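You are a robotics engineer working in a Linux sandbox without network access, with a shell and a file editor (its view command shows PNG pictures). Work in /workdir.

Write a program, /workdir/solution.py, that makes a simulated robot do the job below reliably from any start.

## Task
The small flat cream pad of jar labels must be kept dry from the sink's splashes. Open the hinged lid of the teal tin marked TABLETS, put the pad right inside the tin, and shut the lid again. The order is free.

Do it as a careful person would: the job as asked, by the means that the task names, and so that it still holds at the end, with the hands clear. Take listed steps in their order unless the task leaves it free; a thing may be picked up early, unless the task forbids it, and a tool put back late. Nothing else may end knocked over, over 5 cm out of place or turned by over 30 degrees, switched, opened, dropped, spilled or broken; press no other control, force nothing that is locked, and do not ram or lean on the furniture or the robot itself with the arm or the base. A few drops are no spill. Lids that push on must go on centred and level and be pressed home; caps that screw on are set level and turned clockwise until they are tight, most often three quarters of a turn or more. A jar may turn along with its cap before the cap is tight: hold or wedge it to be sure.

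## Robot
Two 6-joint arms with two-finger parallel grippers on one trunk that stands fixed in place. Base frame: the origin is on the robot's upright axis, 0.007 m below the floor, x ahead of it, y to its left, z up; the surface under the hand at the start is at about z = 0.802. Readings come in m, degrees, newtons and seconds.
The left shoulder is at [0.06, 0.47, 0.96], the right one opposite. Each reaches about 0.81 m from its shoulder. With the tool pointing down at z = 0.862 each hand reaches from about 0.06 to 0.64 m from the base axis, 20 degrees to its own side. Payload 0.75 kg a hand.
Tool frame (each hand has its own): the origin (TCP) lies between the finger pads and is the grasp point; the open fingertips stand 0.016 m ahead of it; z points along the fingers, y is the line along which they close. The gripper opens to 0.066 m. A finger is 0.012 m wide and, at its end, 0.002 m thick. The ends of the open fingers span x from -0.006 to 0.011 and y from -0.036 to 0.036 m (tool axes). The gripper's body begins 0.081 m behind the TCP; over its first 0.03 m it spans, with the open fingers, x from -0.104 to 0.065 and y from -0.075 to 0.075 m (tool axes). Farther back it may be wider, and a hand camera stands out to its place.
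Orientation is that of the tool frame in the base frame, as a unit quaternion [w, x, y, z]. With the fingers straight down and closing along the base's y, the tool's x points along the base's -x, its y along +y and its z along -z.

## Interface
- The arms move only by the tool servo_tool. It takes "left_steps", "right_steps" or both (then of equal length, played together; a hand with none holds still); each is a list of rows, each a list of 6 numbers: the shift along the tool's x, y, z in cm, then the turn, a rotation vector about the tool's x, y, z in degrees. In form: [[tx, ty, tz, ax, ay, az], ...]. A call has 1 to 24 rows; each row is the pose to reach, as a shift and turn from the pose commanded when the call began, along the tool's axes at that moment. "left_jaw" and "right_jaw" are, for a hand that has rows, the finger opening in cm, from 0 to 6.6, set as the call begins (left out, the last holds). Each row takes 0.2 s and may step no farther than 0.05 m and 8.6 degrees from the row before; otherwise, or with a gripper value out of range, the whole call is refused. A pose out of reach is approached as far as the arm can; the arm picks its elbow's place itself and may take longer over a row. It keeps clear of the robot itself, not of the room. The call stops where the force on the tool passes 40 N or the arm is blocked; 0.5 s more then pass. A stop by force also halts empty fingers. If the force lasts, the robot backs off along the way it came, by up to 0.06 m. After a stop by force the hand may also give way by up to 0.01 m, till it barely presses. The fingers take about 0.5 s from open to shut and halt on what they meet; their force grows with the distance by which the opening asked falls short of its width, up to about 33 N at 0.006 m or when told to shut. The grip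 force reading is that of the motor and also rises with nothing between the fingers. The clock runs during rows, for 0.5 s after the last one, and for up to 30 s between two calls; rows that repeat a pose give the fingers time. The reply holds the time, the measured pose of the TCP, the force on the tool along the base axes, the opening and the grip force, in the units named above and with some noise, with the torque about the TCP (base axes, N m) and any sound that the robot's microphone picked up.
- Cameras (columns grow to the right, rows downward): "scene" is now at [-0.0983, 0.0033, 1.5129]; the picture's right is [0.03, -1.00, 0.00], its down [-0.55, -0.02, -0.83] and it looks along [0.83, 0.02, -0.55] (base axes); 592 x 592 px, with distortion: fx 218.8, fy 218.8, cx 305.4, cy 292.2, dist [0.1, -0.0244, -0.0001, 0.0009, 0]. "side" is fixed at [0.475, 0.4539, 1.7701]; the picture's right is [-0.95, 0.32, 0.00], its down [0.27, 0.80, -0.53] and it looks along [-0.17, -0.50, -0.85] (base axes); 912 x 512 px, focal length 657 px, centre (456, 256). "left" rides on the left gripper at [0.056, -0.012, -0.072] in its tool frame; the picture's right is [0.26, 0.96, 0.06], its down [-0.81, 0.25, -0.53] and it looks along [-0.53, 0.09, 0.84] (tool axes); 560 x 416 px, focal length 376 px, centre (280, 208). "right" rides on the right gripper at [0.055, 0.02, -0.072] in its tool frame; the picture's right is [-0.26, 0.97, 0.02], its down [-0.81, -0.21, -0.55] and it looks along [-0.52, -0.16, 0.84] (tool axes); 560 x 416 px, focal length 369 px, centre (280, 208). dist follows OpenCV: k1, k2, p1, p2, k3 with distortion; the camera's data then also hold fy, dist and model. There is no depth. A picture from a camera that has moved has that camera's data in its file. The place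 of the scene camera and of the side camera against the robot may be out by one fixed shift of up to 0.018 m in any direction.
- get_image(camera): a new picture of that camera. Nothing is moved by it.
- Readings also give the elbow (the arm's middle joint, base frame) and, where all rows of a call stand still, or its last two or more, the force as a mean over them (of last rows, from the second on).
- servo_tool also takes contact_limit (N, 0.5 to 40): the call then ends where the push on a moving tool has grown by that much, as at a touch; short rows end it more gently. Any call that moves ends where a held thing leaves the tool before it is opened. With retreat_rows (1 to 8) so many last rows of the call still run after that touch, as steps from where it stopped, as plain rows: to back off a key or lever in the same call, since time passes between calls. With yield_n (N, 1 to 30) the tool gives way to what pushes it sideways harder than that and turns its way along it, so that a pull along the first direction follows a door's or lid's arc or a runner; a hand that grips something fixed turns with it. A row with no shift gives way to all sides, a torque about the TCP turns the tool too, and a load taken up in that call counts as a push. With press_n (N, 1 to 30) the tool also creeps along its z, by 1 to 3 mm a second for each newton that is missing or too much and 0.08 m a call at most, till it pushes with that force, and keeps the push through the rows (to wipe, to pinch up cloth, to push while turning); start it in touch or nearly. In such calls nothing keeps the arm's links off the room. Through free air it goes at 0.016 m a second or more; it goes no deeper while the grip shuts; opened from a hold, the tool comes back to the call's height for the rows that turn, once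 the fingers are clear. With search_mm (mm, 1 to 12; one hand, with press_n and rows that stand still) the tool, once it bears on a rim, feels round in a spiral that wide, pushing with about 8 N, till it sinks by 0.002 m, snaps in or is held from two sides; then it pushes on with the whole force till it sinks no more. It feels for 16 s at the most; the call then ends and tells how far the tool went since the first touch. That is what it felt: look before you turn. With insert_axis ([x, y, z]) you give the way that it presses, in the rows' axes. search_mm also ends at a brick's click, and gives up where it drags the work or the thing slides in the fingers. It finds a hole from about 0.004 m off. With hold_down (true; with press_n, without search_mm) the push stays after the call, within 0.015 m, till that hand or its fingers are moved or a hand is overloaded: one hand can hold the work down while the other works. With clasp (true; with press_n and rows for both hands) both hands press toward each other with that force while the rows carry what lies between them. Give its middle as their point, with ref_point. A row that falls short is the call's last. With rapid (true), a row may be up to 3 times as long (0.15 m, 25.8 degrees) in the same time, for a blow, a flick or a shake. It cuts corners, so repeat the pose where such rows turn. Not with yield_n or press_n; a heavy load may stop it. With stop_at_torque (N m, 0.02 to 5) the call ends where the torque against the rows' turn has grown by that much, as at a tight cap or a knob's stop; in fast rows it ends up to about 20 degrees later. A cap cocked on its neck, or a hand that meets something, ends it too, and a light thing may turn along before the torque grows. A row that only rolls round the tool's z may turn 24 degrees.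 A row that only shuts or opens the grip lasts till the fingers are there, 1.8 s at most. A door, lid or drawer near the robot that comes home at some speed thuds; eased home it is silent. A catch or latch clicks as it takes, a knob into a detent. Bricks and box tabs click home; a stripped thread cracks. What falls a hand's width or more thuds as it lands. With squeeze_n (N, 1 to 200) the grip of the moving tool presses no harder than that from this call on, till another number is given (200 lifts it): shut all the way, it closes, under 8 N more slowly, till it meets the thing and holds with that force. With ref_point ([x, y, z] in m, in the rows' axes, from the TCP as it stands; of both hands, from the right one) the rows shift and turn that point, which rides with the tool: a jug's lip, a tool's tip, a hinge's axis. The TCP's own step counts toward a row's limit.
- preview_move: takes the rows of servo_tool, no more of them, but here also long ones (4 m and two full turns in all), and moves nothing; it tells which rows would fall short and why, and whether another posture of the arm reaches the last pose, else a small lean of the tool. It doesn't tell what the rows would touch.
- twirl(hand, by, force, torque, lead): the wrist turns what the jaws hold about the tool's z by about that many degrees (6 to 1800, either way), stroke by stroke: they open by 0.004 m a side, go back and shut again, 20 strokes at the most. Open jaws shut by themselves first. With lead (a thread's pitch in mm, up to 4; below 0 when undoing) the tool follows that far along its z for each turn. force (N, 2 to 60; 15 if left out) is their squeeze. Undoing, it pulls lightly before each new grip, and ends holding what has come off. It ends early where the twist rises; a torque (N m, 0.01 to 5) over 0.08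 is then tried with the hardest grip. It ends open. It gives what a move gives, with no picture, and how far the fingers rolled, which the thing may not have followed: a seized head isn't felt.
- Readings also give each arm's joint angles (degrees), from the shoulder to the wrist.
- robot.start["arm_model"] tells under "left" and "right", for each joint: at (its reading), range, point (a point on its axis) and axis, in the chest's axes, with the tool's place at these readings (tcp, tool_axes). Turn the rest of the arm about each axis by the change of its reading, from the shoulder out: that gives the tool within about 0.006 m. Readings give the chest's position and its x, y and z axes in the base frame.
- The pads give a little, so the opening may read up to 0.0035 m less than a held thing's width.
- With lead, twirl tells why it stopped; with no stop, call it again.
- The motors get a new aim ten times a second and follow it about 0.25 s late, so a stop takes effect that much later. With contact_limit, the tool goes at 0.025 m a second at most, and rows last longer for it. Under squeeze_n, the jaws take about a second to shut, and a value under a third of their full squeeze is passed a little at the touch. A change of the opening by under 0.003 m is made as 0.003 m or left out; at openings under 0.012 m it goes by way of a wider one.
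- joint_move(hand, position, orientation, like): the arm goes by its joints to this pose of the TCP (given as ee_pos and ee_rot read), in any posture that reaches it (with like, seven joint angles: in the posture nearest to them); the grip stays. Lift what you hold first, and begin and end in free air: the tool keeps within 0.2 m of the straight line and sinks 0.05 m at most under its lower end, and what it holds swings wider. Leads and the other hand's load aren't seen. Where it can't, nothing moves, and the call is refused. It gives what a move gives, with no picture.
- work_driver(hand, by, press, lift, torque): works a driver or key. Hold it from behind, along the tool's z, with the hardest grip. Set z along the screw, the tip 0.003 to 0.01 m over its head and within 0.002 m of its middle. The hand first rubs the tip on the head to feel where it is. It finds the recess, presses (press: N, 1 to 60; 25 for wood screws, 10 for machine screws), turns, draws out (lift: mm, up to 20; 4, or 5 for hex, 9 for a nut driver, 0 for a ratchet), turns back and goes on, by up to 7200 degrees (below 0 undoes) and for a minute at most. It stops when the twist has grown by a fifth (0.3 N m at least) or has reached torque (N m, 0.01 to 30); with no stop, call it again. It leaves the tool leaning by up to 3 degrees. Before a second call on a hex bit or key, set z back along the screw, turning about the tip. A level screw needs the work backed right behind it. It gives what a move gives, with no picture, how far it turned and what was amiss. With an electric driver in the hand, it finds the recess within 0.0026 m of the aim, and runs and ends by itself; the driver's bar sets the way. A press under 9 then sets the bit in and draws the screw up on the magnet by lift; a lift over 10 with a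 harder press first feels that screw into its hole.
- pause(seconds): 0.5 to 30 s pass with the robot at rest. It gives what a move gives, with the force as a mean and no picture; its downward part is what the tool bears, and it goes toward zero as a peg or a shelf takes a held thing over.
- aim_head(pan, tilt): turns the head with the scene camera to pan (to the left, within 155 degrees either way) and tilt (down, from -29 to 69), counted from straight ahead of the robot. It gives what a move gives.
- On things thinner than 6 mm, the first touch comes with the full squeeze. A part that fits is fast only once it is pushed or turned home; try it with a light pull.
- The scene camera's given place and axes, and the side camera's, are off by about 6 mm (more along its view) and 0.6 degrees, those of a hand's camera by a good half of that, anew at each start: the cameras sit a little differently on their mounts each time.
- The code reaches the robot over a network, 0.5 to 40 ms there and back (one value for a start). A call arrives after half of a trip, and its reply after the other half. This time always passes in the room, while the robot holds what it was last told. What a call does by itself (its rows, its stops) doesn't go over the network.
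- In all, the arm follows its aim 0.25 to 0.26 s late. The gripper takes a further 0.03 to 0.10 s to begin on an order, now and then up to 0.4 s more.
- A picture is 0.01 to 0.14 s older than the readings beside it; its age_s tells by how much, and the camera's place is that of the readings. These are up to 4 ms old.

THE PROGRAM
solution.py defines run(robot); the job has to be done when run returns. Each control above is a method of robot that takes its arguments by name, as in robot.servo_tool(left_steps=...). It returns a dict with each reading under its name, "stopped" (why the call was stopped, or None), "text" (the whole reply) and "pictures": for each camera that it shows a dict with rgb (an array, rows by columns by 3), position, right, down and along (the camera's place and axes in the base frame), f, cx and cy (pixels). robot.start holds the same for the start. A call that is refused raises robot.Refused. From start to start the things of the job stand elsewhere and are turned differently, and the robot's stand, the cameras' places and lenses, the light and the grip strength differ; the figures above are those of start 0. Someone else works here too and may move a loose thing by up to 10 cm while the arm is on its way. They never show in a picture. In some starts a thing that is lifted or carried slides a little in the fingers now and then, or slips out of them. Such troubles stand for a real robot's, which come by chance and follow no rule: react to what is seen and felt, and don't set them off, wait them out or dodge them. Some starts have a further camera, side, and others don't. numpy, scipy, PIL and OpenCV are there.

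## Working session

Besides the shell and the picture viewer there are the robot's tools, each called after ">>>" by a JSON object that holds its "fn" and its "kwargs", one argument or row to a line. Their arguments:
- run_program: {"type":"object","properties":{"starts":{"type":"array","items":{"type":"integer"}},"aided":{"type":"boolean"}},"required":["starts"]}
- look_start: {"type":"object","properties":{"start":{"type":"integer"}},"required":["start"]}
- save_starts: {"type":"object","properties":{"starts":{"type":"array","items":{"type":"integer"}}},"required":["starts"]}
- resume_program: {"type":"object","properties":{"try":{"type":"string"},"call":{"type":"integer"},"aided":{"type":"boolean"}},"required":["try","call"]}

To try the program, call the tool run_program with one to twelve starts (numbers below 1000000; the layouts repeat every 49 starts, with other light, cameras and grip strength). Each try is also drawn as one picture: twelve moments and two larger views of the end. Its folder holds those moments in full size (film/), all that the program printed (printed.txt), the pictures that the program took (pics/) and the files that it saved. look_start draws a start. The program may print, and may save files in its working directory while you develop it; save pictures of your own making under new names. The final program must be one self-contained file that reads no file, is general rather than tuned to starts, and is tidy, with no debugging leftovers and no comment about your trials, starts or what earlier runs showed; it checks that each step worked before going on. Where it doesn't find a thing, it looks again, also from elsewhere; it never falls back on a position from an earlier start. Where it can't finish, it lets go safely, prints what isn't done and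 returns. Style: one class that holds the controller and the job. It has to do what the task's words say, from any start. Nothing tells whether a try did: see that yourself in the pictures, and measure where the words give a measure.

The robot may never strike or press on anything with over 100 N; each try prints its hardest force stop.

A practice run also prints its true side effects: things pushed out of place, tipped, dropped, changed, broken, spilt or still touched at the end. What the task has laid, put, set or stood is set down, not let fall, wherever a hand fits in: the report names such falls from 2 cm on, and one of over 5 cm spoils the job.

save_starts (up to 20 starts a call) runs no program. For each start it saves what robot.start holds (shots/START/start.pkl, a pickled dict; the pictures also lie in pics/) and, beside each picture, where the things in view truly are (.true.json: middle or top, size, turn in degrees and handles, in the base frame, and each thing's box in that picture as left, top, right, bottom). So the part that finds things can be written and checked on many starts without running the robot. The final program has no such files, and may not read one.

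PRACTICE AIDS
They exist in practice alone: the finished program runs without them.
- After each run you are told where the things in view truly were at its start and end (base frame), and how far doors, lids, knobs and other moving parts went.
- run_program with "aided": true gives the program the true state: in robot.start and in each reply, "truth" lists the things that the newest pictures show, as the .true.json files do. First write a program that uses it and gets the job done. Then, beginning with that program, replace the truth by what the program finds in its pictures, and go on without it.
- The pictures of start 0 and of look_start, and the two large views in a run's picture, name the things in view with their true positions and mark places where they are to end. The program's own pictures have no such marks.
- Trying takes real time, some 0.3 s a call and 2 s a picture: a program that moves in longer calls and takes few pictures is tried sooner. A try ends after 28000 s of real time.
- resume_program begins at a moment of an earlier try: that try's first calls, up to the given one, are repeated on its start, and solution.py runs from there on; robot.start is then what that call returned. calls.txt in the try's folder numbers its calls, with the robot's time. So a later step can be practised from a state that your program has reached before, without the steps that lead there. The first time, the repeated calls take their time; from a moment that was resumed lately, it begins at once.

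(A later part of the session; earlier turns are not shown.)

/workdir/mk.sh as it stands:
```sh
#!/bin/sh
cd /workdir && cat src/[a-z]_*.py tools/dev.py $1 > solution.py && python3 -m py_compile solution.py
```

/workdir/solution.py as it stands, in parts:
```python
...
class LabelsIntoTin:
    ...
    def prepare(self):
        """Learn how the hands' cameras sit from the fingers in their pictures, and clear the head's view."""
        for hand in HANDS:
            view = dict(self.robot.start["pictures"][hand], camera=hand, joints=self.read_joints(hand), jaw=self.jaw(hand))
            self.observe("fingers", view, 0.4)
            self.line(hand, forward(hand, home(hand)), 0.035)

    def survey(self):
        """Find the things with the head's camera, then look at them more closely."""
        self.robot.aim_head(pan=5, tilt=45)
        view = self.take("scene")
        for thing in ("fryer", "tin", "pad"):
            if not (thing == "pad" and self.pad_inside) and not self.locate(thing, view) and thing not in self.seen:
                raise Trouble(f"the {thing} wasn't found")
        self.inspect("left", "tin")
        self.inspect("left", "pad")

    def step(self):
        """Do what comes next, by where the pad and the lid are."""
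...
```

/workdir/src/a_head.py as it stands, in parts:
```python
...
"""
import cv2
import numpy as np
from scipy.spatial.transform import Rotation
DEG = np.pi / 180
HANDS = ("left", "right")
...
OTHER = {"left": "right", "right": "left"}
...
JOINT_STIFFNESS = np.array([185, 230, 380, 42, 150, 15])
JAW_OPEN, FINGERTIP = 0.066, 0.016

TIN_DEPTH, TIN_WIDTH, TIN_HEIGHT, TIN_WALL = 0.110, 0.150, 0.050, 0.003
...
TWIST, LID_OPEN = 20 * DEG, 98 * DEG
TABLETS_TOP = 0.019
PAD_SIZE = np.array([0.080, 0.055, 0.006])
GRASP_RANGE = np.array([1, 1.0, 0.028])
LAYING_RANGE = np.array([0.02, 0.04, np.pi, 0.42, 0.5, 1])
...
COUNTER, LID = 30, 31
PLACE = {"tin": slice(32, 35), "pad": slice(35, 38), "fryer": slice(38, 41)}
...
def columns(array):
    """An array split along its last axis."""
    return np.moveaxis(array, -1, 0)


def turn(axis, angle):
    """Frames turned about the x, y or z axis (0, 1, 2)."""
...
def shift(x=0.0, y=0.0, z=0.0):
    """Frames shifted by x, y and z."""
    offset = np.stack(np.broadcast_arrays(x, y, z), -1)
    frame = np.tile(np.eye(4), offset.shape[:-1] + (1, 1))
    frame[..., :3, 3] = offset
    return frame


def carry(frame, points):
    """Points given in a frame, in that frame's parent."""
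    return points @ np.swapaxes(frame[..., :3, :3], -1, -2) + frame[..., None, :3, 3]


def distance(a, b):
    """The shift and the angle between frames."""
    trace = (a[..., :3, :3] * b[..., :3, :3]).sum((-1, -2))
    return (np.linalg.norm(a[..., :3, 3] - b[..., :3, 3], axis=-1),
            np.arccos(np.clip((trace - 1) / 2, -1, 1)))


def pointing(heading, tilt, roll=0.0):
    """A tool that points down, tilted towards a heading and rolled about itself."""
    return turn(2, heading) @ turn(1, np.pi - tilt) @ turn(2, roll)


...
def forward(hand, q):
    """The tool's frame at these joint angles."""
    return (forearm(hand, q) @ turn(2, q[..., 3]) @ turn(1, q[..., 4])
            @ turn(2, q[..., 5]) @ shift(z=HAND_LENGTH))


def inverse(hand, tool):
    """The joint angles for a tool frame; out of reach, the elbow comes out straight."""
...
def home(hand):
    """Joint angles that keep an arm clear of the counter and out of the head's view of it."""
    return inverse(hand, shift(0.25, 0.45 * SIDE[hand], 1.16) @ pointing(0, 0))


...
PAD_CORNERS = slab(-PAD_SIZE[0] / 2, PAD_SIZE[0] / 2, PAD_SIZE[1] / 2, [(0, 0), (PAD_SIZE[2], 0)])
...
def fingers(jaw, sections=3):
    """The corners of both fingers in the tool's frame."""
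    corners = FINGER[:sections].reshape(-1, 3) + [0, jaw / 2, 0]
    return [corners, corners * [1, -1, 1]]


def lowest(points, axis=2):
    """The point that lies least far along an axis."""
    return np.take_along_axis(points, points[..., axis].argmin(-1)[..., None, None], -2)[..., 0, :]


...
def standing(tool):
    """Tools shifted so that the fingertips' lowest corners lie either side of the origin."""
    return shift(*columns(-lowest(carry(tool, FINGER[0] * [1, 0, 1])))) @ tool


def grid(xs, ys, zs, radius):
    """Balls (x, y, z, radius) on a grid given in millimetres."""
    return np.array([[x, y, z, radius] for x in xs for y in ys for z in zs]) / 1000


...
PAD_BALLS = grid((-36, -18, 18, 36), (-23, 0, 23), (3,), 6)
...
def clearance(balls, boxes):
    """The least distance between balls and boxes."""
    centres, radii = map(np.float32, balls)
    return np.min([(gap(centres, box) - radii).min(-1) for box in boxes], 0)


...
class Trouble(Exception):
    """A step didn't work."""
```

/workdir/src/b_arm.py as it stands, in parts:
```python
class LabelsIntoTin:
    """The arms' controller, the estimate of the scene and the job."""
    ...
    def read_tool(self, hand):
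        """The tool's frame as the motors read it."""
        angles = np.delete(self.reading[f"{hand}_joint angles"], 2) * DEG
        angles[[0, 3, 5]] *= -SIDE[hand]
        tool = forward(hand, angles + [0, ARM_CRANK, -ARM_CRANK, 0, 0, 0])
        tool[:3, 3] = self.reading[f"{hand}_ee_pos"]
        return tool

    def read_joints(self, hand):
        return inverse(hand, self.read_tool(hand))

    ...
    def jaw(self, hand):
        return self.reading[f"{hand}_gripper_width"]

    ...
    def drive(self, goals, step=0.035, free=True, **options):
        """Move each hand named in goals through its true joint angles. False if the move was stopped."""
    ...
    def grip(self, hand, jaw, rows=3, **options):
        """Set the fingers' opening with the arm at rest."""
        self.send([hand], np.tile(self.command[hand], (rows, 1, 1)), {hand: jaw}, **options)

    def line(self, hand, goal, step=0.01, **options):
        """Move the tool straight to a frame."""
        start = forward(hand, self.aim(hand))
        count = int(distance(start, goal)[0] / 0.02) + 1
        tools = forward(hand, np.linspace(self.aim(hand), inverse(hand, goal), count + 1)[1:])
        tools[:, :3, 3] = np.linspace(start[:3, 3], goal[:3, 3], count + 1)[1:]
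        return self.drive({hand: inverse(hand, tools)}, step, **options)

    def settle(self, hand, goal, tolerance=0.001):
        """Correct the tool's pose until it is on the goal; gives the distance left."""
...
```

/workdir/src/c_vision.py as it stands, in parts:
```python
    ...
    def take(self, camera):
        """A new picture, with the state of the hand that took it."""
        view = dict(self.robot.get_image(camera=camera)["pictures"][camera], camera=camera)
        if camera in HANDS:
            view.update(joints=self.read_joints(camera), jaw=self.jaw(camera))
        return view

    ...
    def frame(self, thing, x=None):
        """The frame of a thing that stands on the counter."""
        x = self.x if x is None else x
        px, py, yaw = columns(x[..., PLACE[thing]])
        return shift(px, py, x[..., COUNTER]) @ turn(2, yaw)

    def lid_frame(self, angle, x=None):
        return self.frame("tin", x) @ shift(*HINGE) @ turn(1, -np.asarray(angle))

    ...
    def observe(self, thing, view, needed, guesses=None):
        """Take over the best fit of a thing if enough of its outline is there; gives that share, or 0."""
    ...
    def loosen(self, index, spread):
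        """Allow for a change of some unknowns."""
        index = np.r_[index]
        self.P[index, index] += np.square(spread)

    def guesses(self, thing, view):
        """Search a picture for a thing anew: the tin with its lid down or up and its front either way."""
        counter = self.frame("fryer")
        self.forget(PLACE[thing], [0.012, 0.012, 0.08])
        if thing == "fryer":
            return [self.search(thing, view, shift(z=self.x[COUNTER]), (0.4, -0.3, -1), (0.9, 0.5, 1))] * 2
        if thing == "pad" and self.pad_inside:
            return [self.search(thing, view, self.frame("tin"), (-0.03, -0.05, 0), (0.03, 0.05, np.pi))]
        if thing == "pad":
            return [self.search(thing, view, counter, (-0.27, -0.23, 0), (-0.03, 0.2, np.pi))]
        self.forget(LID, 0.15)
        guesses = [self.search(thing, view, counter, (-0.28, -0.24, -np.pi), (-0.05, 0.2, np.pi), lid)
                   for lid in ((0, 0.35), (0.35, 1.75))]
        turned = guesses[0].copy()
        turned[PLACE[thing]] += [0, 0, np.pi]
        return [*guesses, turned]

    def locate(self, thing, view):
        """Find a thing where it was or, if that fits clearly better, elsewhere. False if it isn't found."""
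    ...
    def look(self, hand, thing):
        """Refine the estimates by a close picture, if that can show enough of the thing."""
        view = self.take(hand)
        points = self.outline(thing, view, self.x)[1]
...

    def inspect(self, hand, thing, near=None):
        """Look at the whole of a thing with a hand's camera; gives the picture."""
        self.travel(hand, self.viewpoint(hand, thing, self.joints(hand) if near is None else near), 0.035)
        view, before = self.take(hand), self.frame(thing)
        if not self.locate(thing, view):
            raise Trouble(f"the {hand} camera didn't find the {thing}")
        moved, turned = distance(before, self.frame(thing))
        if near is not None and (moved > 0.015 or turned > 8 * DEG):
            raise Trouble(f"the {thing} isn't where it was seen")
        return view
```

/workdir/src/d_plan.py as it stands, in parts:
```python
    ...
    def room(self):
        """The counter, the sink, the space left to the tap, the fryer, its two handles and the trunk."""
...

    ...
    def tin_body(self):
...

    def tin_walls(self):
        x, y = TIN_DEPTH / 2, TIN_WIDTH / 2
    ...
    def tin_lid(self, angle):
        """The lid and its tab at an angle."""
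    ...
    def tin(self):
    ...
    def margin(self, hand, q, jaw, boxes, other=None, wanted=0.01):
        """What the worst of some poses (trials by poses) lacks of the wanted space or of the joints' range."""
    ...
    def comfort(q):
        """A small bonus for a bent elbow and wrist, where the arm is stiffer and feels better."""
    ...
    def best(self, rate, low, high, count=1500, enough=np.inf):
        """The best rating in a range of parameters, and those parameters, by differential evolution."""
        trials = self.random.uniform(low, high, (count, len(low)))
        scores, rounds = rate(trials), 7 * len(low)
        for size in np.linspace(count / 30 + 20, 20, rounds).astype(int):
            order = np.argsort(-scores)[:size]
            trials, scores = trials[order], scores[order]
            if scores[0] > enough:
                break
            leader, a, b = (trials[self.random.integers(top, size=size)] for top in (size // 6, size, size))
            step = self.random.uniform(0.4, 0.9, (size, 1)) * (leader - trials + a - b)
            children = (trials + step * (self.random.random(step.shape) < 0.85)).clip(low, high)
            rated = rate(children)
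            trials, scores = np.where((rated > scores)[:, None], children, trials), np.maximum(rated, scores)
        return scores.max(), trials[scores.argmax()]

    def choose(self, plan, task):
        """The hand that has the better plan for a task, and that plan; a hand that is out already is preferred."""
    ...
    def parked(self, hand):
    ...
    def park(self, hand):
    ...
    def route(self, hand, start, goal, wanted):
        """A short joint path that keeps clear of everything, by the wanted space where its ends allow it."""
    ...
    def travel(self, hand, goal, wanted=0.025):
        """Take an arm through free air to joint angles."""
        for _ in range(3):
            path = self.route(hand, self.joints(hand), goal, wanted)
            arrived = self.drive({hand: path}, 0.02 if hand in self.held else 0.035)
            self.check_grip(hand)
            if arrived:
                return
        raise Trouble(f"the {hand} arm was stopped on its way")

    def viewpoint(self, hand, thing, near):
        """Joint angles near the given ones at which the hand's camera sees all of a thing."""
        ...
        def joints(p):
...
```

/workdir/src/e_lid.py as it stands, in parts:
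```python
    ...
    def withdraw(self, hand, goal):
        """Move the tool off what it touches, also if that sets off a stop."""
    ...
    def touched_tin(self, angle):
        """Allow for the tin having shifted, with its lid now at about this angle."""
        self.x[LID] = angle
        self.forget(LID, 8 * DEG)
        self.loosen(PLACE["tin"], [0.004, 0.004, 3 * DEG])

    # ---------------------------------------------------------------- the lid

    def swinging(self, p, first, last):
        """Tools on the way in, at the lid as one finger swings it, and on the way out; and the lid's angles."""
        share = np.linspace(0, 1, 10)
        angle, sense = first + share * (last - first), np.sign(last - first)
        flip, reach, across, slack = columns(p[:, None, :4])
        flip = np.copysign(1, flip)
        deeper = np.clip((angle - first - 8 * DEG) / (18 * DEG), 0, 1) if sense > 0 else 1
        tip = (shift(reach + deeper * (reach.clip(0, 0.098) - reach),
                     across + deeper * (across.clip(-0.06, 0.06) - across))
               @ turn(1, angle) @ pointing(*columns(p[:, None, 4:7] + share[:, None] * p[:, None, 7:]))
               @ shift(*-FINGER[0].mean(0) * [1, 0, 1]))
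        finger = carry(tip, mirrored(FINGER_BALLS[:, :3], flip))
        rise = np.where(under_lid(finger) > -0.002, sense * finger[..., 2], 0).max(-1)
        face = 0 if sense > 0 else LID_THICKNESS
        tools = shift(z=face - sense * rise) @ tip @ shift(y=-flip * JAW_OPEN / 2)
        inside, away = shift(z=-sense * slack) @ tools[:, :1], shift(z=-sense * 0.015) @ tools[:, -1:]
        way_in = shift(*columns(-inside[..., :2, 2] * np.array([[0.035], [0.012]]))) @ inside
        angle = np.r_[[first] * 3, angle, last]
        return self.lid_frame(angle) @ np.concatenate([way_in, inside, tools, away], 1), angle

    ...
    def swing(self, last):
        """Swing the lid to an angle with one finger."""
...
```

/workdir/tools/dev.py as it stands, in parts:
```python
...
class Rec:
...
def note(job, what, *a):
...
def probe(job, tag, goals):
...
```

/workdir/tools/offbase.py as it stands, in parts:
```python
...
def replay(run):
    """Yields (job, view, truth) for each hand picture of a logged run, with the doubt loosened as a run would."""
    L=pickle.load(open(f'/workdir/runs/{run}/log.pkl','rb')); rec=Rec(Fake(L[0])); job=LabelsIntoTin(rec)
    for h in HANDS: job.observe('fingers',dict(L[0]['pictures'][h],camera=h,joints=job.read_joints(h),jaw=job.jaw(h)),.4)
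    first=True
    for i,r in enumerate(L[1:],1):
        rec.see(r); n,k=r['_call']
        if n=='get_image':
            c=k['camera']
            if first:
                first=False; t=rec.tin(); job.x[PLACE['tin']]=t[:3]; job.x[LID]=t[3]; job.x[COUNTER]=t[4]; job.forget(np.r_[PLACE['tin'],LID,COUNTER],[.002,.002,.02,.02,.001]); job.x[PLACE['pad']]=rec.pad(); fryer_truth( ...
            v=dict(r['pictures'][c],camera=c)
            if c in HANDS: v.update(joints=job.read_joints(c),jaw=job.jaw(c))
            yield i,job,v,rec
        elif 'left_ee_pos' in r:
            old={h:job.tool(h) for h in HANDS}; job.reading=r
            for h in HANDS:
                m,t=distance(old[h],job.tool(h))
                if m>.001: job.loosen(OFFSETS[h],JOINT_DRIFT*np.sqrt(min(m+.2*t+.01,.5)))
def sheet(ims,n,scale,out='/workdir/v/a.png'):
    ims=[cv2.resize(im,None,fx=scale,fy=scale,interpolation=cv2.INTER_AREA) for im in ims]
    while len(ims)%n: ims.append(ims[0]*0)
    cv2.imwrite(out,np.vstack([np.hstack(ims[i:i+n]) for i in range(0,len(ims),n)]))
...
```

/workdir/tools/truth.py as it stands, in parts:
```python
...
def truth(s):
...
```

```bash
cd /workdir && cat runs/025_start23/fits.txt runs/025_start17/fits.txt; cat > tools/fs.py <<'E'
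import sys,glob,cv2,numpy as np
# usage: fs.py cols scale run:pattern ...
n,scale=int(sys.argv[1]),float(sys.argv[2]); ims=[]
for a in sys.argv[3:]:
    run,pats=a.split(':')
    for p in pats.split(','):
        for f in sorted(glob.glob(f'/workdir/runs/{run}/'+(p if '/' in p else f'fit_{p}*'))):
            im=cv2.resize(cv2.imread(f),(int(560*scale),int(416*scale)),interpolation=cv2.INTER_AREA); cv2.putText(im,run[4:]+' '+f.split('/')[-1][:-4],(4,14),0,.45,(0,255,255),1); ims.append(im)
while len(ims)%n: ims.append(ims[0]*0)
cv2.imwrite('/workdir/v/a.png',np.vstack([np.hstack(ims[i:i+n]) for i in range(0,len(ims),n)]))
E
python3 tools/fs.py 4 .62 025_start17:0[0-9][5-9]_*t.,0[1-9][0-4]_*t.
```

```text
0 fingers/left [0.76, 0.76, 0.76] mount [ 0.8  4.5 -3.1]
1 fingers/right [0.99] mount [-2.4  3.   4.1]
4 fryer/scene [0.75, 0.76] at 0.590 0.117 -0 z0 0.910 lid 0.0
4 tin/scene [1.0, 0.99, 0.76] at 0.392 -0.017 92 z0 0.911 lid 11.6
4 pad/scene [1.0] at 0.390 0.197 165 z0 0.910 lid 11.7
6 tin/left [0.75, 0.76, 0.76] at 0.388 -0.008 92 z0 0.905 lid 11.1 rel [-12.  -5.  -6.]
6 tin/left [0.76, 0.76, 0.46] at 0.388 -0.008 92 z0 0.903 lid 11.2 rel [-1. -0.  1.]
8 pad/left [1.0] at 0.386 0.207 164 z0 0.905 lid 11.1 rel [-1.  0.  0.]
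8 swing the lid left [0, -1] (array([ 0.4947,  0.1045,  0.0562,  0.0063,  3.1364,  1.3289, -1.4696,  0.0006,  0.0002, -0.0001]),)
10 tin/left [0.93] at 0.388 -0.007 92 z0 0.906 lid 11.0 rel [-2.  4. -1.]
12 tin/left [0.79, 0.78, 0.78] at 0.387 -0.007 92 z0 0.906 lid 10.9 rel [-1. -0.  2.]
17 swung  l 1,-0,1 F 15,7,-2 w 66.0 | tin [0.389, -0.003, 0.932] -177.0 0 lid 97.0
20 tin/left [0.91] at 0.387 -0.006 92 z0 0.906 lid 97.8 rel [-1.  2. -3.]
20 put the pad into the tin left [-1, -134] (array([-0.4388, -0.5419, -0.    ,  0.    ,  0.0112,  0.0003,  0.0001, -0.0002, -0.4598]),)
22 tin/left [0.81, 0.81, 0.81] at 0.386 -0.005 92 z0 0.906 lid 97.7 rel [ 2. -0.  1.]
26 pad/left [1.0] at 0.383 0.209 164 z0 0.907 lid 97.6 rel [-2. -1. -3.]
28 pad/left [1.0] at 0.382 0.210 164 z0 0.906 lid 97.7 rel [ 0. -0.  1.]
30 pad/left [0.11, 0.11, 0.11] at 0.382 0.210 164 z0 0.907 lid 97.7 rel [-0.  3.  1.]
33 calls 106 s cpu 18
0 fingers/left [0.66, 0.66, 0.66] mount [-2.7  3.6 -4.2]
1 fingers/right [1.0] mount [-0.7  0.7 -3.8]
4 fryer/scene [0.63, 0.63] at 0.544 0.095 -2 z0 0.905 lid 0.0
4 tin/scene [0.87, 0.86, 0.69] at 0.402 -0.037 -170 z0 0.903 lid 13.6
4 pad/scene [1.0] at 0.404 0.223 123 z0 0.903 lid 13.6
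6 tin/left [0.74, 0.74, 0.74] at 0.402 -0.033 -171 z0 0.900 lid 16.0 rel [17. 17. 12.]
6 tin/left [0.78, 0.79, 0.57] at 0.402 -0.032 -171 z0 0.899 lid 17.0 rel [-1. -0.  1.]
8 pad/left [0.98] at 0.409 0.229 122 z0 0.899 lid 15.9 rel [1. 5. 0.]
8 swing the lid left [0, 0] (array([-0.9261,  0.1008, -0.06  ,  0.0079,  2.5675,  1.1222,  0.6719,  0.    ,  0.0002, -0.    ]),)
10 tin/left [0.86] at 0.407 -0.032 -171 z0 0.901 lid 15.0 rel [13.  7.  2.]
12 tin/left [0.63, 0.63, 0.62] at 0.409 -0.032 -172 z0 0.902 lid 14.5 rel [ 4.  2. -3.]
17 swung  l 5,3,1 F 13,-15,-4 w 65.9 | tin [0.411, -0.012, 0.925] -87.0 0 lid 95.2
20 tin/left [0.96] at 0.403 -0.026 -181 z0 0.899 lid 97.8 rel [ 4. 24.  2.]
20 put the pad into the tin left [-2, -126] (array([ 0.733 , -0.6039, -0.    ,  0.    , -0.0101, -0.006 ,  0.0018,  0.016 , -0.6587]),)
22 tin/left [0.87] at 0.403 -0.024 -181 z0 0.899 lid 96.9 rel [ 2.  2. -0.]
24 pad/left [1.0] at 0.418 0.229 121 z0 0.901 lid 97.0 rel [5. 8. 1.]
26 pad/left [0.99] at 0.418 0.229 121 z0 0.900 lid 97.0 rel [ 1.  0. -0.]
28 pad/left [0.98] at 0.418 0.229 121 z0 0.900 lid 96.9 rel [1. 0. 0.]
34 down  l 1,-1,1 F -1,-4,16 w 65.9 | tin [0.408, -0.009, 0.925] -90.0 0 lid 96.7
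36 grip  l 1,1,1 F 9,-3,8 w 54.2 | tin [0.408, -0.009, 0.925] -90.0 0 lid 96.7
37 STOP stopped in row 5 (left hand): the held thing left the tool; the comman [-1.8, 2.4, -0.2] [0.3, 0.3, 2.4]
40 calls 107 s cpu 18
```

View /workdir/v/a.png

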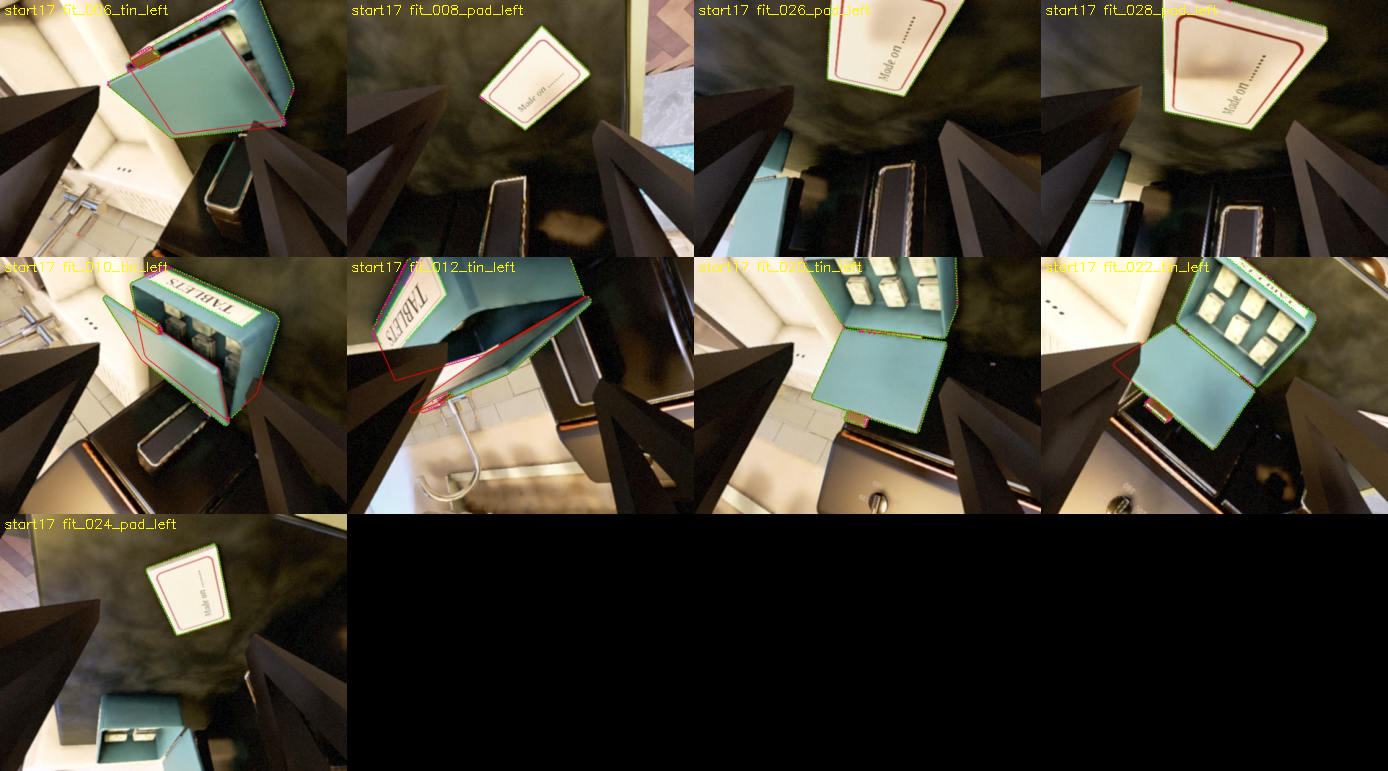

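```bash
cd /workdir && cat > tools/lg.py <<'E'
import sys,pickle,numpy as np
L=pickle.load(open(f'/workdir/runs/{sys.argv[1]}/log.pkl','rb')); h=sys.argv[2]
for i in range(int(sys.argv[3]),min(len(L),int(sys.argv[4])+1)):
    r=L[i]; n,k=r['_call']
    if h+'_ee_pos' in r: print(i,n[:5],len(k.get(h+'_steps',[])),{a:b for a,b in k.items() if 'steps' not in a},r['time_s'],r[h+'_ee_pos'],r[h+'_force'],r[h+'_gripper_width'],r[h+'_grasp_force'],r['stopped'] or '')
    else: print(i,n)
E
python3 tools/lg.py 025_start17 left 27 40; tail -12 runs/025_start17/calls.txt | cut -c1-150; ls runs/025_start17/film
```

```text
27 servo 4 {} 56.4 [0.4171, 0.2496, 0.936] [2.8, 0.3, 7.8] 0.0659 0.2 
28 get_image
29 servo 2 {} 57.4 [0.4205, 0.2448, 0.9284] [-12.4, 6.7, 0.3] 0.0659 0.0 
30 servo 1 {} 58.2 [0.4201, 0.2461, 0.9255] [4.1, -1.0, 6.3] 0.0659 0.1 
31 servo 1 {} 58.9 [0.4187, 0.2454, 0.9274] [12.1, -5.6, -3.5] 0.0659 0.1 
32 servo 1 {} 59.6 [0.42, 0.2463, 0.9274] [-13.9, 3.3, -2.0] 0.0659 0.1 
33 servo 3 {} 60.8 [0.42, 0.2443, 0.9178] [1.0, 4.3, 15.5] 0.0659 0.1 
34 probe
35 servo 6 {'squeeze_n': 12, 'left_jaw': 0} 63.1 [0.4204, 0.2422, 0.9177] [-8.6, 3.1, 8.2] 0.0542 11.8 
36 probe
37 servo 6 {} 65.6 [0.4162, 0.2545, 0.9563] [-1.8, 2.4, -0.2] 0.0031 0.0 stopped in row 5 (left hand): the held thing left the tool; the commanded pose is now the measured one
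38 servo 2 {} 66.5 [0.4131, 0.2567, 0.9683] [-1.3, -0.3, -11.0] 0.0 16.8 
39 servo 15 {} 70.2 [0.2445, 0.458, 1.1627] [1.0, -1.3, -10.3] 0.0 16.7 
28 56.4 s get_image
29 57.4 s servo_tool
30 58.2 s servo_tool
31 58.9 s servo_tool
32 59.6 s servo_tool
33 60.8 s servo_tool
34 60.8 s get_image
35 63.1 s servo_tool
36 63.1 s get_image
37 65.6 s servo_tool
38 66.5 s servo_tool
39 70.2 s servo_tool
00_0s.png
01_6s.png
02_13s.png
03_25s.png
04_31s.png
05_36s.png
06_48s.png
07_55s.png
08_61s.png
09_61s.png
10_70s.png
11_70s.png
```

```bash
cd /workdir && cat > e.py <<'E'
def run(robot):
    rec=Rec(robot); job=LabelsIntoTin.__new__(LabelsIntoTin); job.reading=rec.pause(seconds=.5)
    R=job.read_tool('left')[:3,:3]
    for i in range(5):
        p=rec.get_image(camera='left'); cv2.imwrite(f'fit_{i}.jpg',p['pictures']['left']['rgb'][:,:,::-1]); t=rec.truth['pad of jar labels']
        print(t['centre'],t['yaw'],t.get('tilt'),job.reading['left_ee_pos'],job.reading['left_gripper_width'])
        job.reading=rec.servo_tool(left_steps=[list(R.T@[0,0,.5])+[0,0,0]])
E
./mk.sh e.py
```

```text
(no output)
```

>>> {"fn": "resume_program", "kwargs": {
  "try": "025_start17",
  "call": 36,
  "aided": true
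}}

```text
start 17: the program ran to its end; ended at 68 s after 11 calls; force stops 0; side effects: label pad is still touched; picture: runs/026_start17/film.png
truly, at the start (base frame, m): tablets tin lid middle [0.421, -0.017, 0.968], turned to 14.5 degrees (shut 0.0, open 100.0); pad of jar labels middle [0.421, 0.242, 0.903], turned 123.0 degrees; tablets tin middle [0.419, -0.018, 0.925], turned -79.0 degrees; left fryer dial middle [0.565, 0.203, 1.148], turned to 0.0 degrees (shut 0.0, open 240.0); right fryer dial middle [0.562, 0.028, 1.148], turned to 0.0 degrees (shut 0.0, open 240.0); dishwasher tablet middle [0.388, 0.024, 0.912], turned 15.0 degrees; dishwasher tablet middle [0.435, 0.034, 0.912], turned 10.0 degrees; dishwasher tablet middle [0.395, -0.023, 0.912], turned 15.0 degrees; left fryer drawer middle [0.607, 0.202, 0.977], slid to 0.0 (shut 0.0, open 0.2); dishwasher tablet middle [0.403, -0.068, 0.912], turned 12.0 degrees; right fryer drawer middle [0.604, 0.027, 0.977], slid to 0.0 (shut 0.0, open 0.2); air fryer middle [0.698, 0.113, 1.053], turned -91.0 degrees; tap spout middle [0.716, -0.59, 1.217], turned to 35.0 degrees (shut -40.0, open 40.0); washing-up bowl middle [0.473, -0.728, 0.864], turned -91.0 degrees
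truly, at the end (base frame, m): tablets tin lid middle [0.474, -0.009, 1.008], turned to 96.7 degrees (shut 0.0, open 100.0); pad of jar labels middle [0.415, 0.242, 0.904], turned 122.0 degrees; tablets tin middle [0.408, -0.009, 0.925], turned -90.0 degrees; left fryer drawer middle [0.607, 0.202, 0.977], slid to 0.0 (shut 0.0, open 0.2); dishwasher tablet middle [0.433, 0.039, 0.912], turned 0.0 degrees; dishwasher tablet middle [0.385, 0.037, 0.912], turned 5.0 degrees; dishwasher tablet middle [0.432, -0.009, 0.912], turned 5.0 degrees; dishwasher tablet middle [0.383, -0.01, 0.912], turned 5.0 degrees; left fryer dial middle [0.565, 0.203, 1.148], turned to 0.0 degrees (shut 0.0, open 240.0); right fryer drawer middle [0.604, 0.027, 0.977], slid to -0.0 (shut 0.0, open 0.2); dishwasher tablet middle [0.382, -0.056, 0.912], turned 2.0 degrees; dishwasher tablet middle [0.432, -0.058, 0.912], turned 0.0 degrees; right fryer dial middle [0.562, 0.028, 1.148], turned to 0.0 degrees (shut 0.0, open 240.0); air fryer middle [0.698, 0.113, 1.053], turned -91.0 degrees
truly, parts that move: tablets tin lid turns from 0 (shut) to 100 (open) degrees: 14.5 at the start, 14.5 to 96.7 on the way, 96.7 at the end; left fryer dial turns from 0 (shut) to 240 (open) degrees: 0 at the start, 0 to 0 on the way, 0 at the end; right fryer dial turns from 0 (shut) to 240 (open) degrees: 0 at the start, 0 to 0 on the way, 0 at the end; left fryer drawer slides from 0 (shut) to 200 (open) mm: 0 at the start, 0 to 0 on the way, 0 at the end; right fryer drawer slides from 0 (shut) to 200 (open) mm: 0 at the start, 0 to 0 on the way, -0 at the end; tap spout turns from -40 (shut) to 40 (open) degrees: 35 at the start, 35 to 35 on the way, 35 at the end
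[0.421, 0.24, 0.903] 122.0 0 [0.4204, 0.2423, 0.9178] 0.0542
[0.42, 0.24, 0.903] 122.0 0 [0.4198, 0.243, 0.9177] 0.0542
[0.419, 0.241, 0.903] 122.0 0 [0.4189, 0.2437, 0.9176] 0.0542
[0.418, 0.241, 0.904] 122.0 1 [0.4179, 0.2439, 0.918] 0.0542
[0.416, 0.242, 0.904] 122.0 1 [0.4162, 0.2443, 0.918] 0.0542
```

```bash
cd /workdir && sed -i 's/R.T@\[0,0,.5\]/R.T@[0,0,2.5 if i==0 else 1]/' e.py && ./mk.sh e.py
```

```text
(no output)
```

>>> {"fn": "resume_program", "kwargs": {
  "try": "025_start17",
  "call": 36,
  "aided": true
}}

```text
start 17: the program ran to its end; ended at 69 s after 11 calls; force stops 0; side effects: label pad is still touched; picture: runs/027_start17/film.png
truly, at the start (base frame, m): tablets tin lid middle [0.421, -0.017, 0.968], turned to 14.5 degrees (shut 0.0, open 100.0); pad of jar labels middle [0.421, 0.242, 0.903], turned 123.0 degrees; tablets tin middle [0.419, -0.018, 0.925], turned -79.0 degrees; left fryer dial middle [0.565, 0.203, 1.148], turned to 0.0 degrees (shut 0.0, open 240.0); right fryer dial middle [0.562, 0.028, 1.148], turned to 0.0 degrees (shut 0.0, open 240.0); dishwasher tablet middle [0.388, 0.024, 0.912], turned 15.0 degrees; dishwasher tablet middle [0.435, 0.034, 0.912], turned 10.0 degrees; dishwasher tablet middle [0.395, -0.023, 0.912], turned 15.0 degrees; left fryer drawer middle [0.607, 0.202, 0.977], slid to 0.0 (shut 0.0, open 0.2); dishwasher tablet middle [0.403, -0.068, 0.912], turned 12.0 degrees; right fryer drawer middle [0.604, 0.027, 0.977], slid to 0.0 (shut 0.0, open 0.2); air fryer middle [0.698, 0.113, 1.053], turned -91.0 degrees; tap spout middle [0.716, -0.59, 1.217], turned to 35.0 degrees (shut -40.0, open 40.0); washing-up bowl middle [0.473, -0.728, 0.864], turned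 -91.0 degrees
truly, at the end (base frame, m): tablets tin lid middle [0.474, -0.009, 1.008], turned to 96.7 degrees (shut 0.0, open 100.0); pad of jar labels middle [0.417, 0.241, 0.944], turned 123.0 degrees; tablets tin middle [0.408, -0.009, 0.925], turned -90.0 degrees; left fryer drawer middle [0.607, 0.202, 0.977], slid to 0.0 (shut 0.0, open 0.2); dishwasher tablet middle [0.433, 0.039, 0.912], turned 0.0 degrees; dishwasher tablet middle [0.385, 0.037, 0.912], turned 5.0 degrees; left fryer dial middle [0.565, 0.203, 1.148], turned to 0.0 degrees (shut 0.0, open 240.0); dishwasher tablet middle [0.432, -0.009, 0.912], turned 5.0 degrees; dishwasher tablet middle [0.383, -0.01, 0.912], turned 5.0 degrees; right fryer drawer middle [0.604, 0.027, 0.977], slid to -0.0 (shut 0.0, open 0.2); dishwasher tablet middle [0.382, -0.056, 0.912], turned 2.0 degrees; dishwasher tablet middle [0.432, -0.058, 0.912], turned 0.0 degrees; right fryer dial middle [0.562, 0.028, 1.148], turned to 0.0 degrees (shut 0.0, open 240.0); air fryer middle [0.698, 0.113, 1.053], turned -91.0 degrees
truly, parts that move: tablets tin lid turns from 0 (shut) to 100 (open) degrees: 14.5 at the start, 14.5 to 96.7 on the way, 96.7 at the end; left fryer dial turns from 0 (shut) to 240 (open) degrees: 0 at the start, 0 to 0 on the way, 0 at the end; right fryer dial turns from 0 (shut) to 240 (open) degrees: 0 at the start, 0 to 0 on the way, 0 at the end; left fryer drawer slides from 0 (shut) to 200 (open) mm: 0 at the start, 0 to 0 on the way, 0 at the end; right fryer drawer slides from 0 (shut) to 200 (open) mm: 0 at the start, 0 to 0 on the way, -0 at the end; tap spout turns from -40 (shut) to 40 (open) degrees: 35 at the start, 35 to 35 on the way, 35 at the end
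[0.421, 0.24, 0.903] 122.0 0 [0.4204, 0.2423, 0.9178] 0.0542
[0.416, 0.242, 0.907] 122.0 2 [0.4157, 0.2445, 0.921] 0.0546
[0.416, 0.241, 0.916] 122.0 1 [0.4158, 0.2444, 0.9314] 0.0542
[0.416, 0.241, 0.925] 122.0 1 [0.4158, 0.2441, 0.94] 0.0542
[0.416, 0.242, 0.935] 123.0 1 [0.4162, 0.2451, 0.9498] 0.0542
```

```bash
cd /workdir && python3 tools/fs.py 3 .8 027_start17:0,1,4
```

```text
(no output)
```

View /workdir/v/a.png

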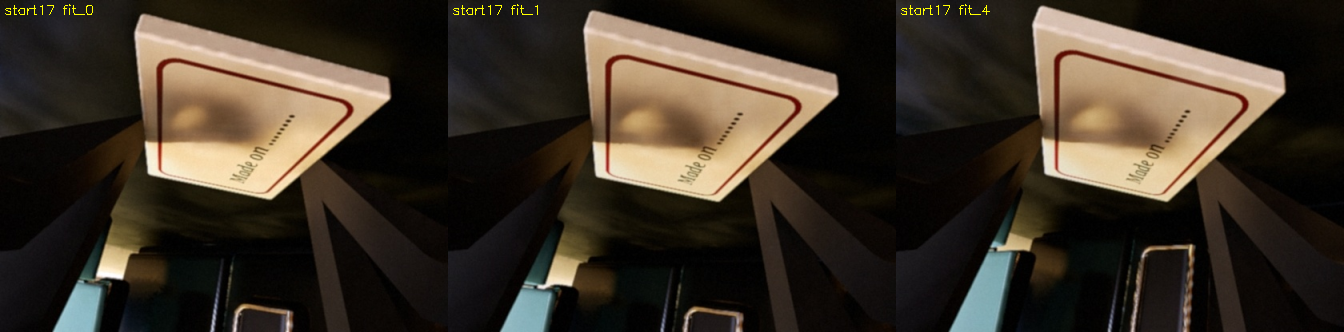

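```bash
cd /workdir && cat > src/f_pad.py <<'E'

    # ---------------------------------------------------------------- the pad

    @staticmethod
    def grasping(p):
        """Tools, in the pad's frame, that take it across its width."""
        flip, tilt, along = columns(p)
        return shift(along) @ standing(pointing(0, tilt, np.pi * (flip > 0)))

    @staticmethod
    def above(tool, way):
        """Tools drawn back from the pad: first upward, then also along their fingers."""
        back = 0.55 * np.maximum(way - 0.01, 0)
        return shift(z=way - back) @ tool @ shift(z=-back)

    def laying(self, p):
        """Frames of the pad just above the tablets."""
        x, y, yaw, pitch, roll, hover = columns(p)
        pad = turn(2, yaw) @ turn(1, pitch) @ turn(0, roll)
        height = np.maximum(0.002 - lowest(carry(pad, PAD_CORNERS))[..., 2], 0.013 * hover)
        return self.frame("tin") @ shift(x, y, TABLETS_TOP + height) @ pad

    def spot(self, p):
        """Frames of the pad on the counter."""
        x, y, yaw = columns(p)
        return self.frame("fryer") @ shift(x, y) @ turn(2, yaw)

    def rate_grasp(self, hand, pad, grasp, lid):
        q = inverse(hand, self.above((pad @ self.grasping(grasp))[:, None], np.array([0.01, 0.05])))
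        return self.margin(hand, q, JAW_OPEN, self.tin_body() + self.tin_lid(lid), wanted=0.008) + 0.3 * self.comfort(q)

    @staticmethod
    def rate_hold(grasp):
        """A small bonus for upright fingers near the pad's middle."""
        return -0.002 * grasp[:, 1] ** 4 - 4 * grasp[:, 2] ** 2

    def rate_laying(self, hand, grasp, p, lid):
        pad = self.laying(p)
        q = inverse(hand, shift(z=np.array([0, 0.025, 0.05])) @ (pad @ self.grasping(grasp))[:, None])
        corners = np.abs(carry(np.linalg.inv(self.frame("tin")) @ pad, PAD_CORNERS))[..., :2]
        inside = ([TIN_DEPTH / 2, TIN_WIDTH / 2] - corners).min((1, 2)) - TIN_WALL
        fall = pad[:, 2, 3] - self.x[COUNTER] - TABLETS_TOP
        return (self.margin(hand, q, JAW_LOOSE, self.tin_walls() + self.tin_lid(lid), wanted=0.008)
                + 0.3 * self.comfort(q) + np.minimum(inside - 0.007, 0) + 0.1 * np.minimum(inside - 0.016, 0)
                - 0.1 * fall + 2 * np.minimum(0.016 - fall, 0) + self.rate_hold(grasp))

    def plan_transfer(self, hand, lid, from_here=True):
        """A grasp and a place in the tin; unless from_here, wherever the pad may have to lie for it."""
        def rate(p):
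            score = self.rate_laying(hand, p[:, :3], p[:, 3:], lid)
            return score + self.rate_grasp(hand, self.frame("pad"), p[:, :3], lid) if from_here else score

        return self.best(rate, -np.r_[GRASP_RANGE, LAYING_RANGE], np.r_[GRASP_RANGE, LAYING_RANGE], 4000)

    def plan_relay(self, hand, takers):
        """A grasp and a spot on the counter from where one of the takers' plans will work."""
        def rate(p):
            pad, grasp = self.spot(p[:, 3:]), p[:, :3]
            free = clearance((carry(pad, PAD_BALLS[:, :3]), PAD_BALLS[:, 3]), self.tin_body())
            return (self.rate_grasp(hand, self.frame("pad"), grasp, self.x[LID]) + self.rate_hold(grasp)
                    + self.rate_grasp(hand, pad, grasp, self.x[LID]) + np.minimum(free - 0.015, 0)
                    + self.rate_grasp(taker, pad, plan[:3], self.widest()) + score
                    - 0.005 * distance(pad, self.frame("pad"))[0])

        plans = []
        for taker, (score, plan) in takers.items():
            plans.append(self.best(rate, [*-GRASP_RANGE, -0.225, -0.16, -np.pi], [*GRASP_RANGE, -0.06, 0.15, np.pi], 3000))
        return max(plans, key=lambda plan: plan[0])

    def check_grip(self, hand):
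        if hand in self.held and abs(self.jaw(hand) - PAD_SIZE[1]) > 0.006:
            del self.held[hand]
            raise Trouble("the pad isn't between the fingers")

    def pick(self, hand, grasp):
        """Take the pad off the counter."""
        def tool(way):
            return self.above(self.frame("pad") @ self.grasping(grasp), way)

        self.inspect(hand, "pad", inverse(hand, tool(0)))
        self.travel(hand, inverse(hand, tool(0.05)))
        self.look(hand, "pad")
        self.line(hand, tool(0.014))
        self.look(hand, "pad")
        self.settle(hand, tool(0.009), 0.0015)
        self.line(hand, shift(z=-0.001) @ tool(0), 0.005, free=False)
        self.probe('down', {hand: tool(0)})  # DEV
        self.grip(hand, 0, 6, squeeze_n=SQUEEZE)
        self.probe('grip', {hand: tool(0)})  # DEV
        self.held[hand] = np.linalg.inv(self.grasping(grasp))
        for way in (0.01, 0.05):
            self.check_grip(hand)
            self.withdraw(hand, tool(way))

    def lay(self, hand, place):
        """Set the pad down at the frame that place gives."""
        def tool(up):
            return shift(z=up) @ place() @ grasp

        grasp = np.linalg.inv(self.held[hand])
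        self.travel(hand, inverse(hand, tool(0.05)), 0.02)
        self.look(hand, "tin")
        self.settle(hand, tool(0.04), 0.002)
        self.check_grip(hand)
        self.line(hand, tool(0), 0.007, free=False)
        self.probe('lay', {hand: tool(0)})  # DEV
        self.grip(hand, JAW_LOOSE)
        del self.held[hand]
        self.suppose("pad", place())
        self.withdraw(hand, tool(0.05))
        self.grip(hand, JAW_OPEN, 1, squeeze_n=200)

    def relay(self):
        """If the pad lies badly for its way into the tin, move it to a better spot first."""
        direct = max(self.plan_transfer(hand, self.widest())[0] for hand in HANDS)
        if direct > -0.009:
            return
        takers = {hand: self.plan_transfer(hand, self.widest(), False) for hand in HANDS}
        score, p, hand = max(((*self.plan_relay(hand, takers), hand) for hand in HANDS), key=lambda plan: plan[0])
        self.note('relay', round(1e3 * direct), round(1e3 * score), hand, p)  # DEV
        if score > max(direct + 0.003, -0.03):
            self.park(OTHER[hand])
            self.pick(hand, p[:3])
            self.lay(hand, lambda: shift(z=0.001) @ self.spot(p[3:]))
            self.inspect(hand, "pad")

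    def transfer(self):
        """Put the pad into the open tin."""
        hand, p = self.choose(lambda hand: self.plan_transfer(hand, self.x[LID]), "put the pad into the tin")
        self.park(OTHER[hand])
        self.inspect(hand, "tin", inverse(hand, self.laying(p[3:]) @ self.grasping(p[:3])))
        self.pick(hand, p[:3])
        self.lay(hand, lambda: self.laying(p[3:]))
        self.pad_inside = True
        self.inspect(hand, "pad")
E
cat > src/g_job.py <<'E'

    # ---------------------------------------------------------------- the job

    def prepare(self):
        """Learn how the hands' cameras sit from the fingers in their pictures, and clear the head's view."""
        for hand in HANDS:
            picture = self.robot.start["pictures"][hand]
            self.observe("fingers", dict(picture, camera=hand, joints=self.read_joints(hand), jaw=self.jaw(hand)), 0.4)
            self.line(hand, forward(hand, home(hand)), 0.035)

    def survey(self):
        """Find the things with the head's camera, then look at them more closely."""
        things = ["fryer", "tin"] + ["pad"] * (not self.pad_inside)
        for pan, tilt in ((5, 45), (25, 35), (-15, 55)):
            self.robot.aim_head(pan=pan, tilt=tilt)
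            view = self.take("scene")
            while things and self.locate(things[0], view):
                things.pop(0)
            if not things:
                break
        if "fryer" not in self.seen:
            raise Trouble("the counter wasn't found")
        self.seek("tin")
        if not self.pad_inside or self.x[LID] > 60 * DEG:
            self.seek("pad")

    def seek(self, thing):
        """Look for a thing with the hands' cameras: where it was seen last, in the tin, all over the counter."""
        places = [(self.frame(thing), self.pad_inside)] * (thing in self.seen)
        places += [(self.frame("tin"), True)] * (thing == "pad" and bool(self.x[LID] > 60 * DEG))
        places += [(self.frame("fryer") @ shift(-0.15, y), False) for y in (0.12, -0.02, -0.16)]
        for place, inside in places:
            if thing == "pad":
                self.pad_inside = inside
            self.suppose(thing, place)
            hand = "left" if place[1, 3] > -0.04 else "right"
            self.park(OTHER[hand])
            with suppress(Trouble):
                return self.inspect(hand, thing)
        raise Trouble(f"the {thing} wasn't found")

    def carry_on(self):
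        """Do what is left of the job, going by where the pad and the lid are."""
        if not self.pad_inside:
            self.repeat(self.release_catch, lambda: self.x[LID] > 2.5 * DEG, "the catch holds")
            self.relay()
            self.repeat(lambda: self.swing(self.widest()), lambda: self.x[LID] > self.widest() - 8 * DEG,
                        "the lid doesn't stay open")
            self.transfer()
        self.repeat(lambda: self.swing(4 * DEG), lambda: self.x[LID] < 15 * DEG, "the lid doesn't come down")
        self.repeat(self.press_home, lambda: self.shut, "the lid doesn't go home")

    @staticmethod
    def repeat(step, worked, complaint):
        for _ in range(3):
            if not worked():
                step()
        if not worked():
            raise Trouble(complaint)

    def back_off(self):
        """Put down what is held, and take both hands away."""
        for hand in HANDS:
            with suppress(Trouble, self.robot.Refused):
                if hand in self.held:
                    self.lay(hand, lambda: self.frame("pad"))
            with suppress(Trouble, self.robot.Refused):
                if not self.parked(hand):
                    self.held.pop(hand, None)
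                    self.grip(hand, JAW_OPEN, squeeze_n=200)
                    self.park(hand)

    def work(self):
        self.prepare()
        for _ in range(3):
            try:
                self.survey()
                self.carry_on()
            except (Trouble, self.robot.Refused) as trouble:
                print(f"Trouble: {trouble}.")
                self.note('TROUBLE', trouble)  # DEV
            self.back_off()
            if self.shut:
                return
        print("Not done:", "the lid isn't shut." if self.pad_inside else "the pad isn't in the tin.")
E
python3 - <<'E'
s=open('/workdir/src/a_head.py').read()
s=s.replace("import cv2\n","from contextlib import suppress\n\nimport cv2\n",1)
s=s.replace("JAW_OPEN, FINGERTIP = 0.066, 0.016","JAW_OPEN, JAW_LOOSE, FINGERTIP, SQUEEZE = 0.066, 0.062, 0.016, 12")
open('/workdir/src/a_head.py','w').write(s)
s=open('/workdir/src/c_vision.py').read()
a=s.index("    def inspect(")
s=s[:a]+'''    def inspect(self, hand, thing, near=None):
        """Look at all of a thing with a hand's camera; near are the joint angles of a move planned for it."""
        for _ in range(3):
            self.travel(hand, self.viewpoint(hand, thing, self.joints(hand) if near is None else near), 0.035)
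            before = self.frame(thing)
            if not self.locate(thing, self.take(hand)):
                break
            moved, turned = distance(before, self.frame(thing))
            if moved < 0.015 and (turned < 8 * DEG or near is None):
                return
            if near is not None:
                break
        raise Trouble(f"the {thing} isn't where it was seen")
'''
s=s.replace('''    def guesses(''','''    def suppose(self, thing, frame):
        """Take a thing to be at about this frame."""
        self.x[PLACE[thing]] = *frame[:2, 3], np.arctan2(frame[1, 0], frame[0, 0])
        self.loosen(PLACE[thing], [0.004, 0.004, 3 * DEG])

    def guesses(''')
open('/workdir/src/c_vision.py','w').write(s)
s=open('/workdir/src/e_lid.py').read()
s=s.replace('''    def swinging(''','''    def widest(self):
        """How far to open the lid: past upright as far as the fryer lets it."""
        angles = np.linspace(90 * DEG, LID_OPEN, 9)
        points = carry(self.lid_frame(angles), grid((40, 65, 90, 113), range(-75, 76, 15), (5,), 0)[:, :3])
        return angles[clearance((points, 0), self.room()) > 0].max(initial=angles[0])

    def swinging(''')
s=s.replace("        self.loosen(PLACE[\"tin\"], [0.004, 0.004, 3 * DEG])\n","        self.suppose(\"tin\", self.frame(\"tin\"))\n")
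open('/workdir/src/e_lid.py','w').write(s)
s=open('/workdir/src/d_plan.py').read()
s=s.replace('''        for _ in range(3):
            path = self.route(hand, self.joints(hand), goal, wanted)
            arrived = self.drive({hand: path}, 0.02 if hand in self.held else 0.035)
            self.check_grip(hand)
            if arrived:
                return
''','''        for _ in range(3):
            self.check_grip(hand)
            path = self.route(hand, self.joints(hand), goal, wanted)
            if self.drive({hand: path}, 0.02 if hand in self.held else 0.035):
                return
''')
s=s.replace('''            if scores[0] > enough:
''','''            if scores[0] > enough or scores[0] - scores[-1] < 1e-4:
''')
open('/workdir/src/d_plan.py','w').write(s)
E
./mk.sh
```

```text
(no output)
```

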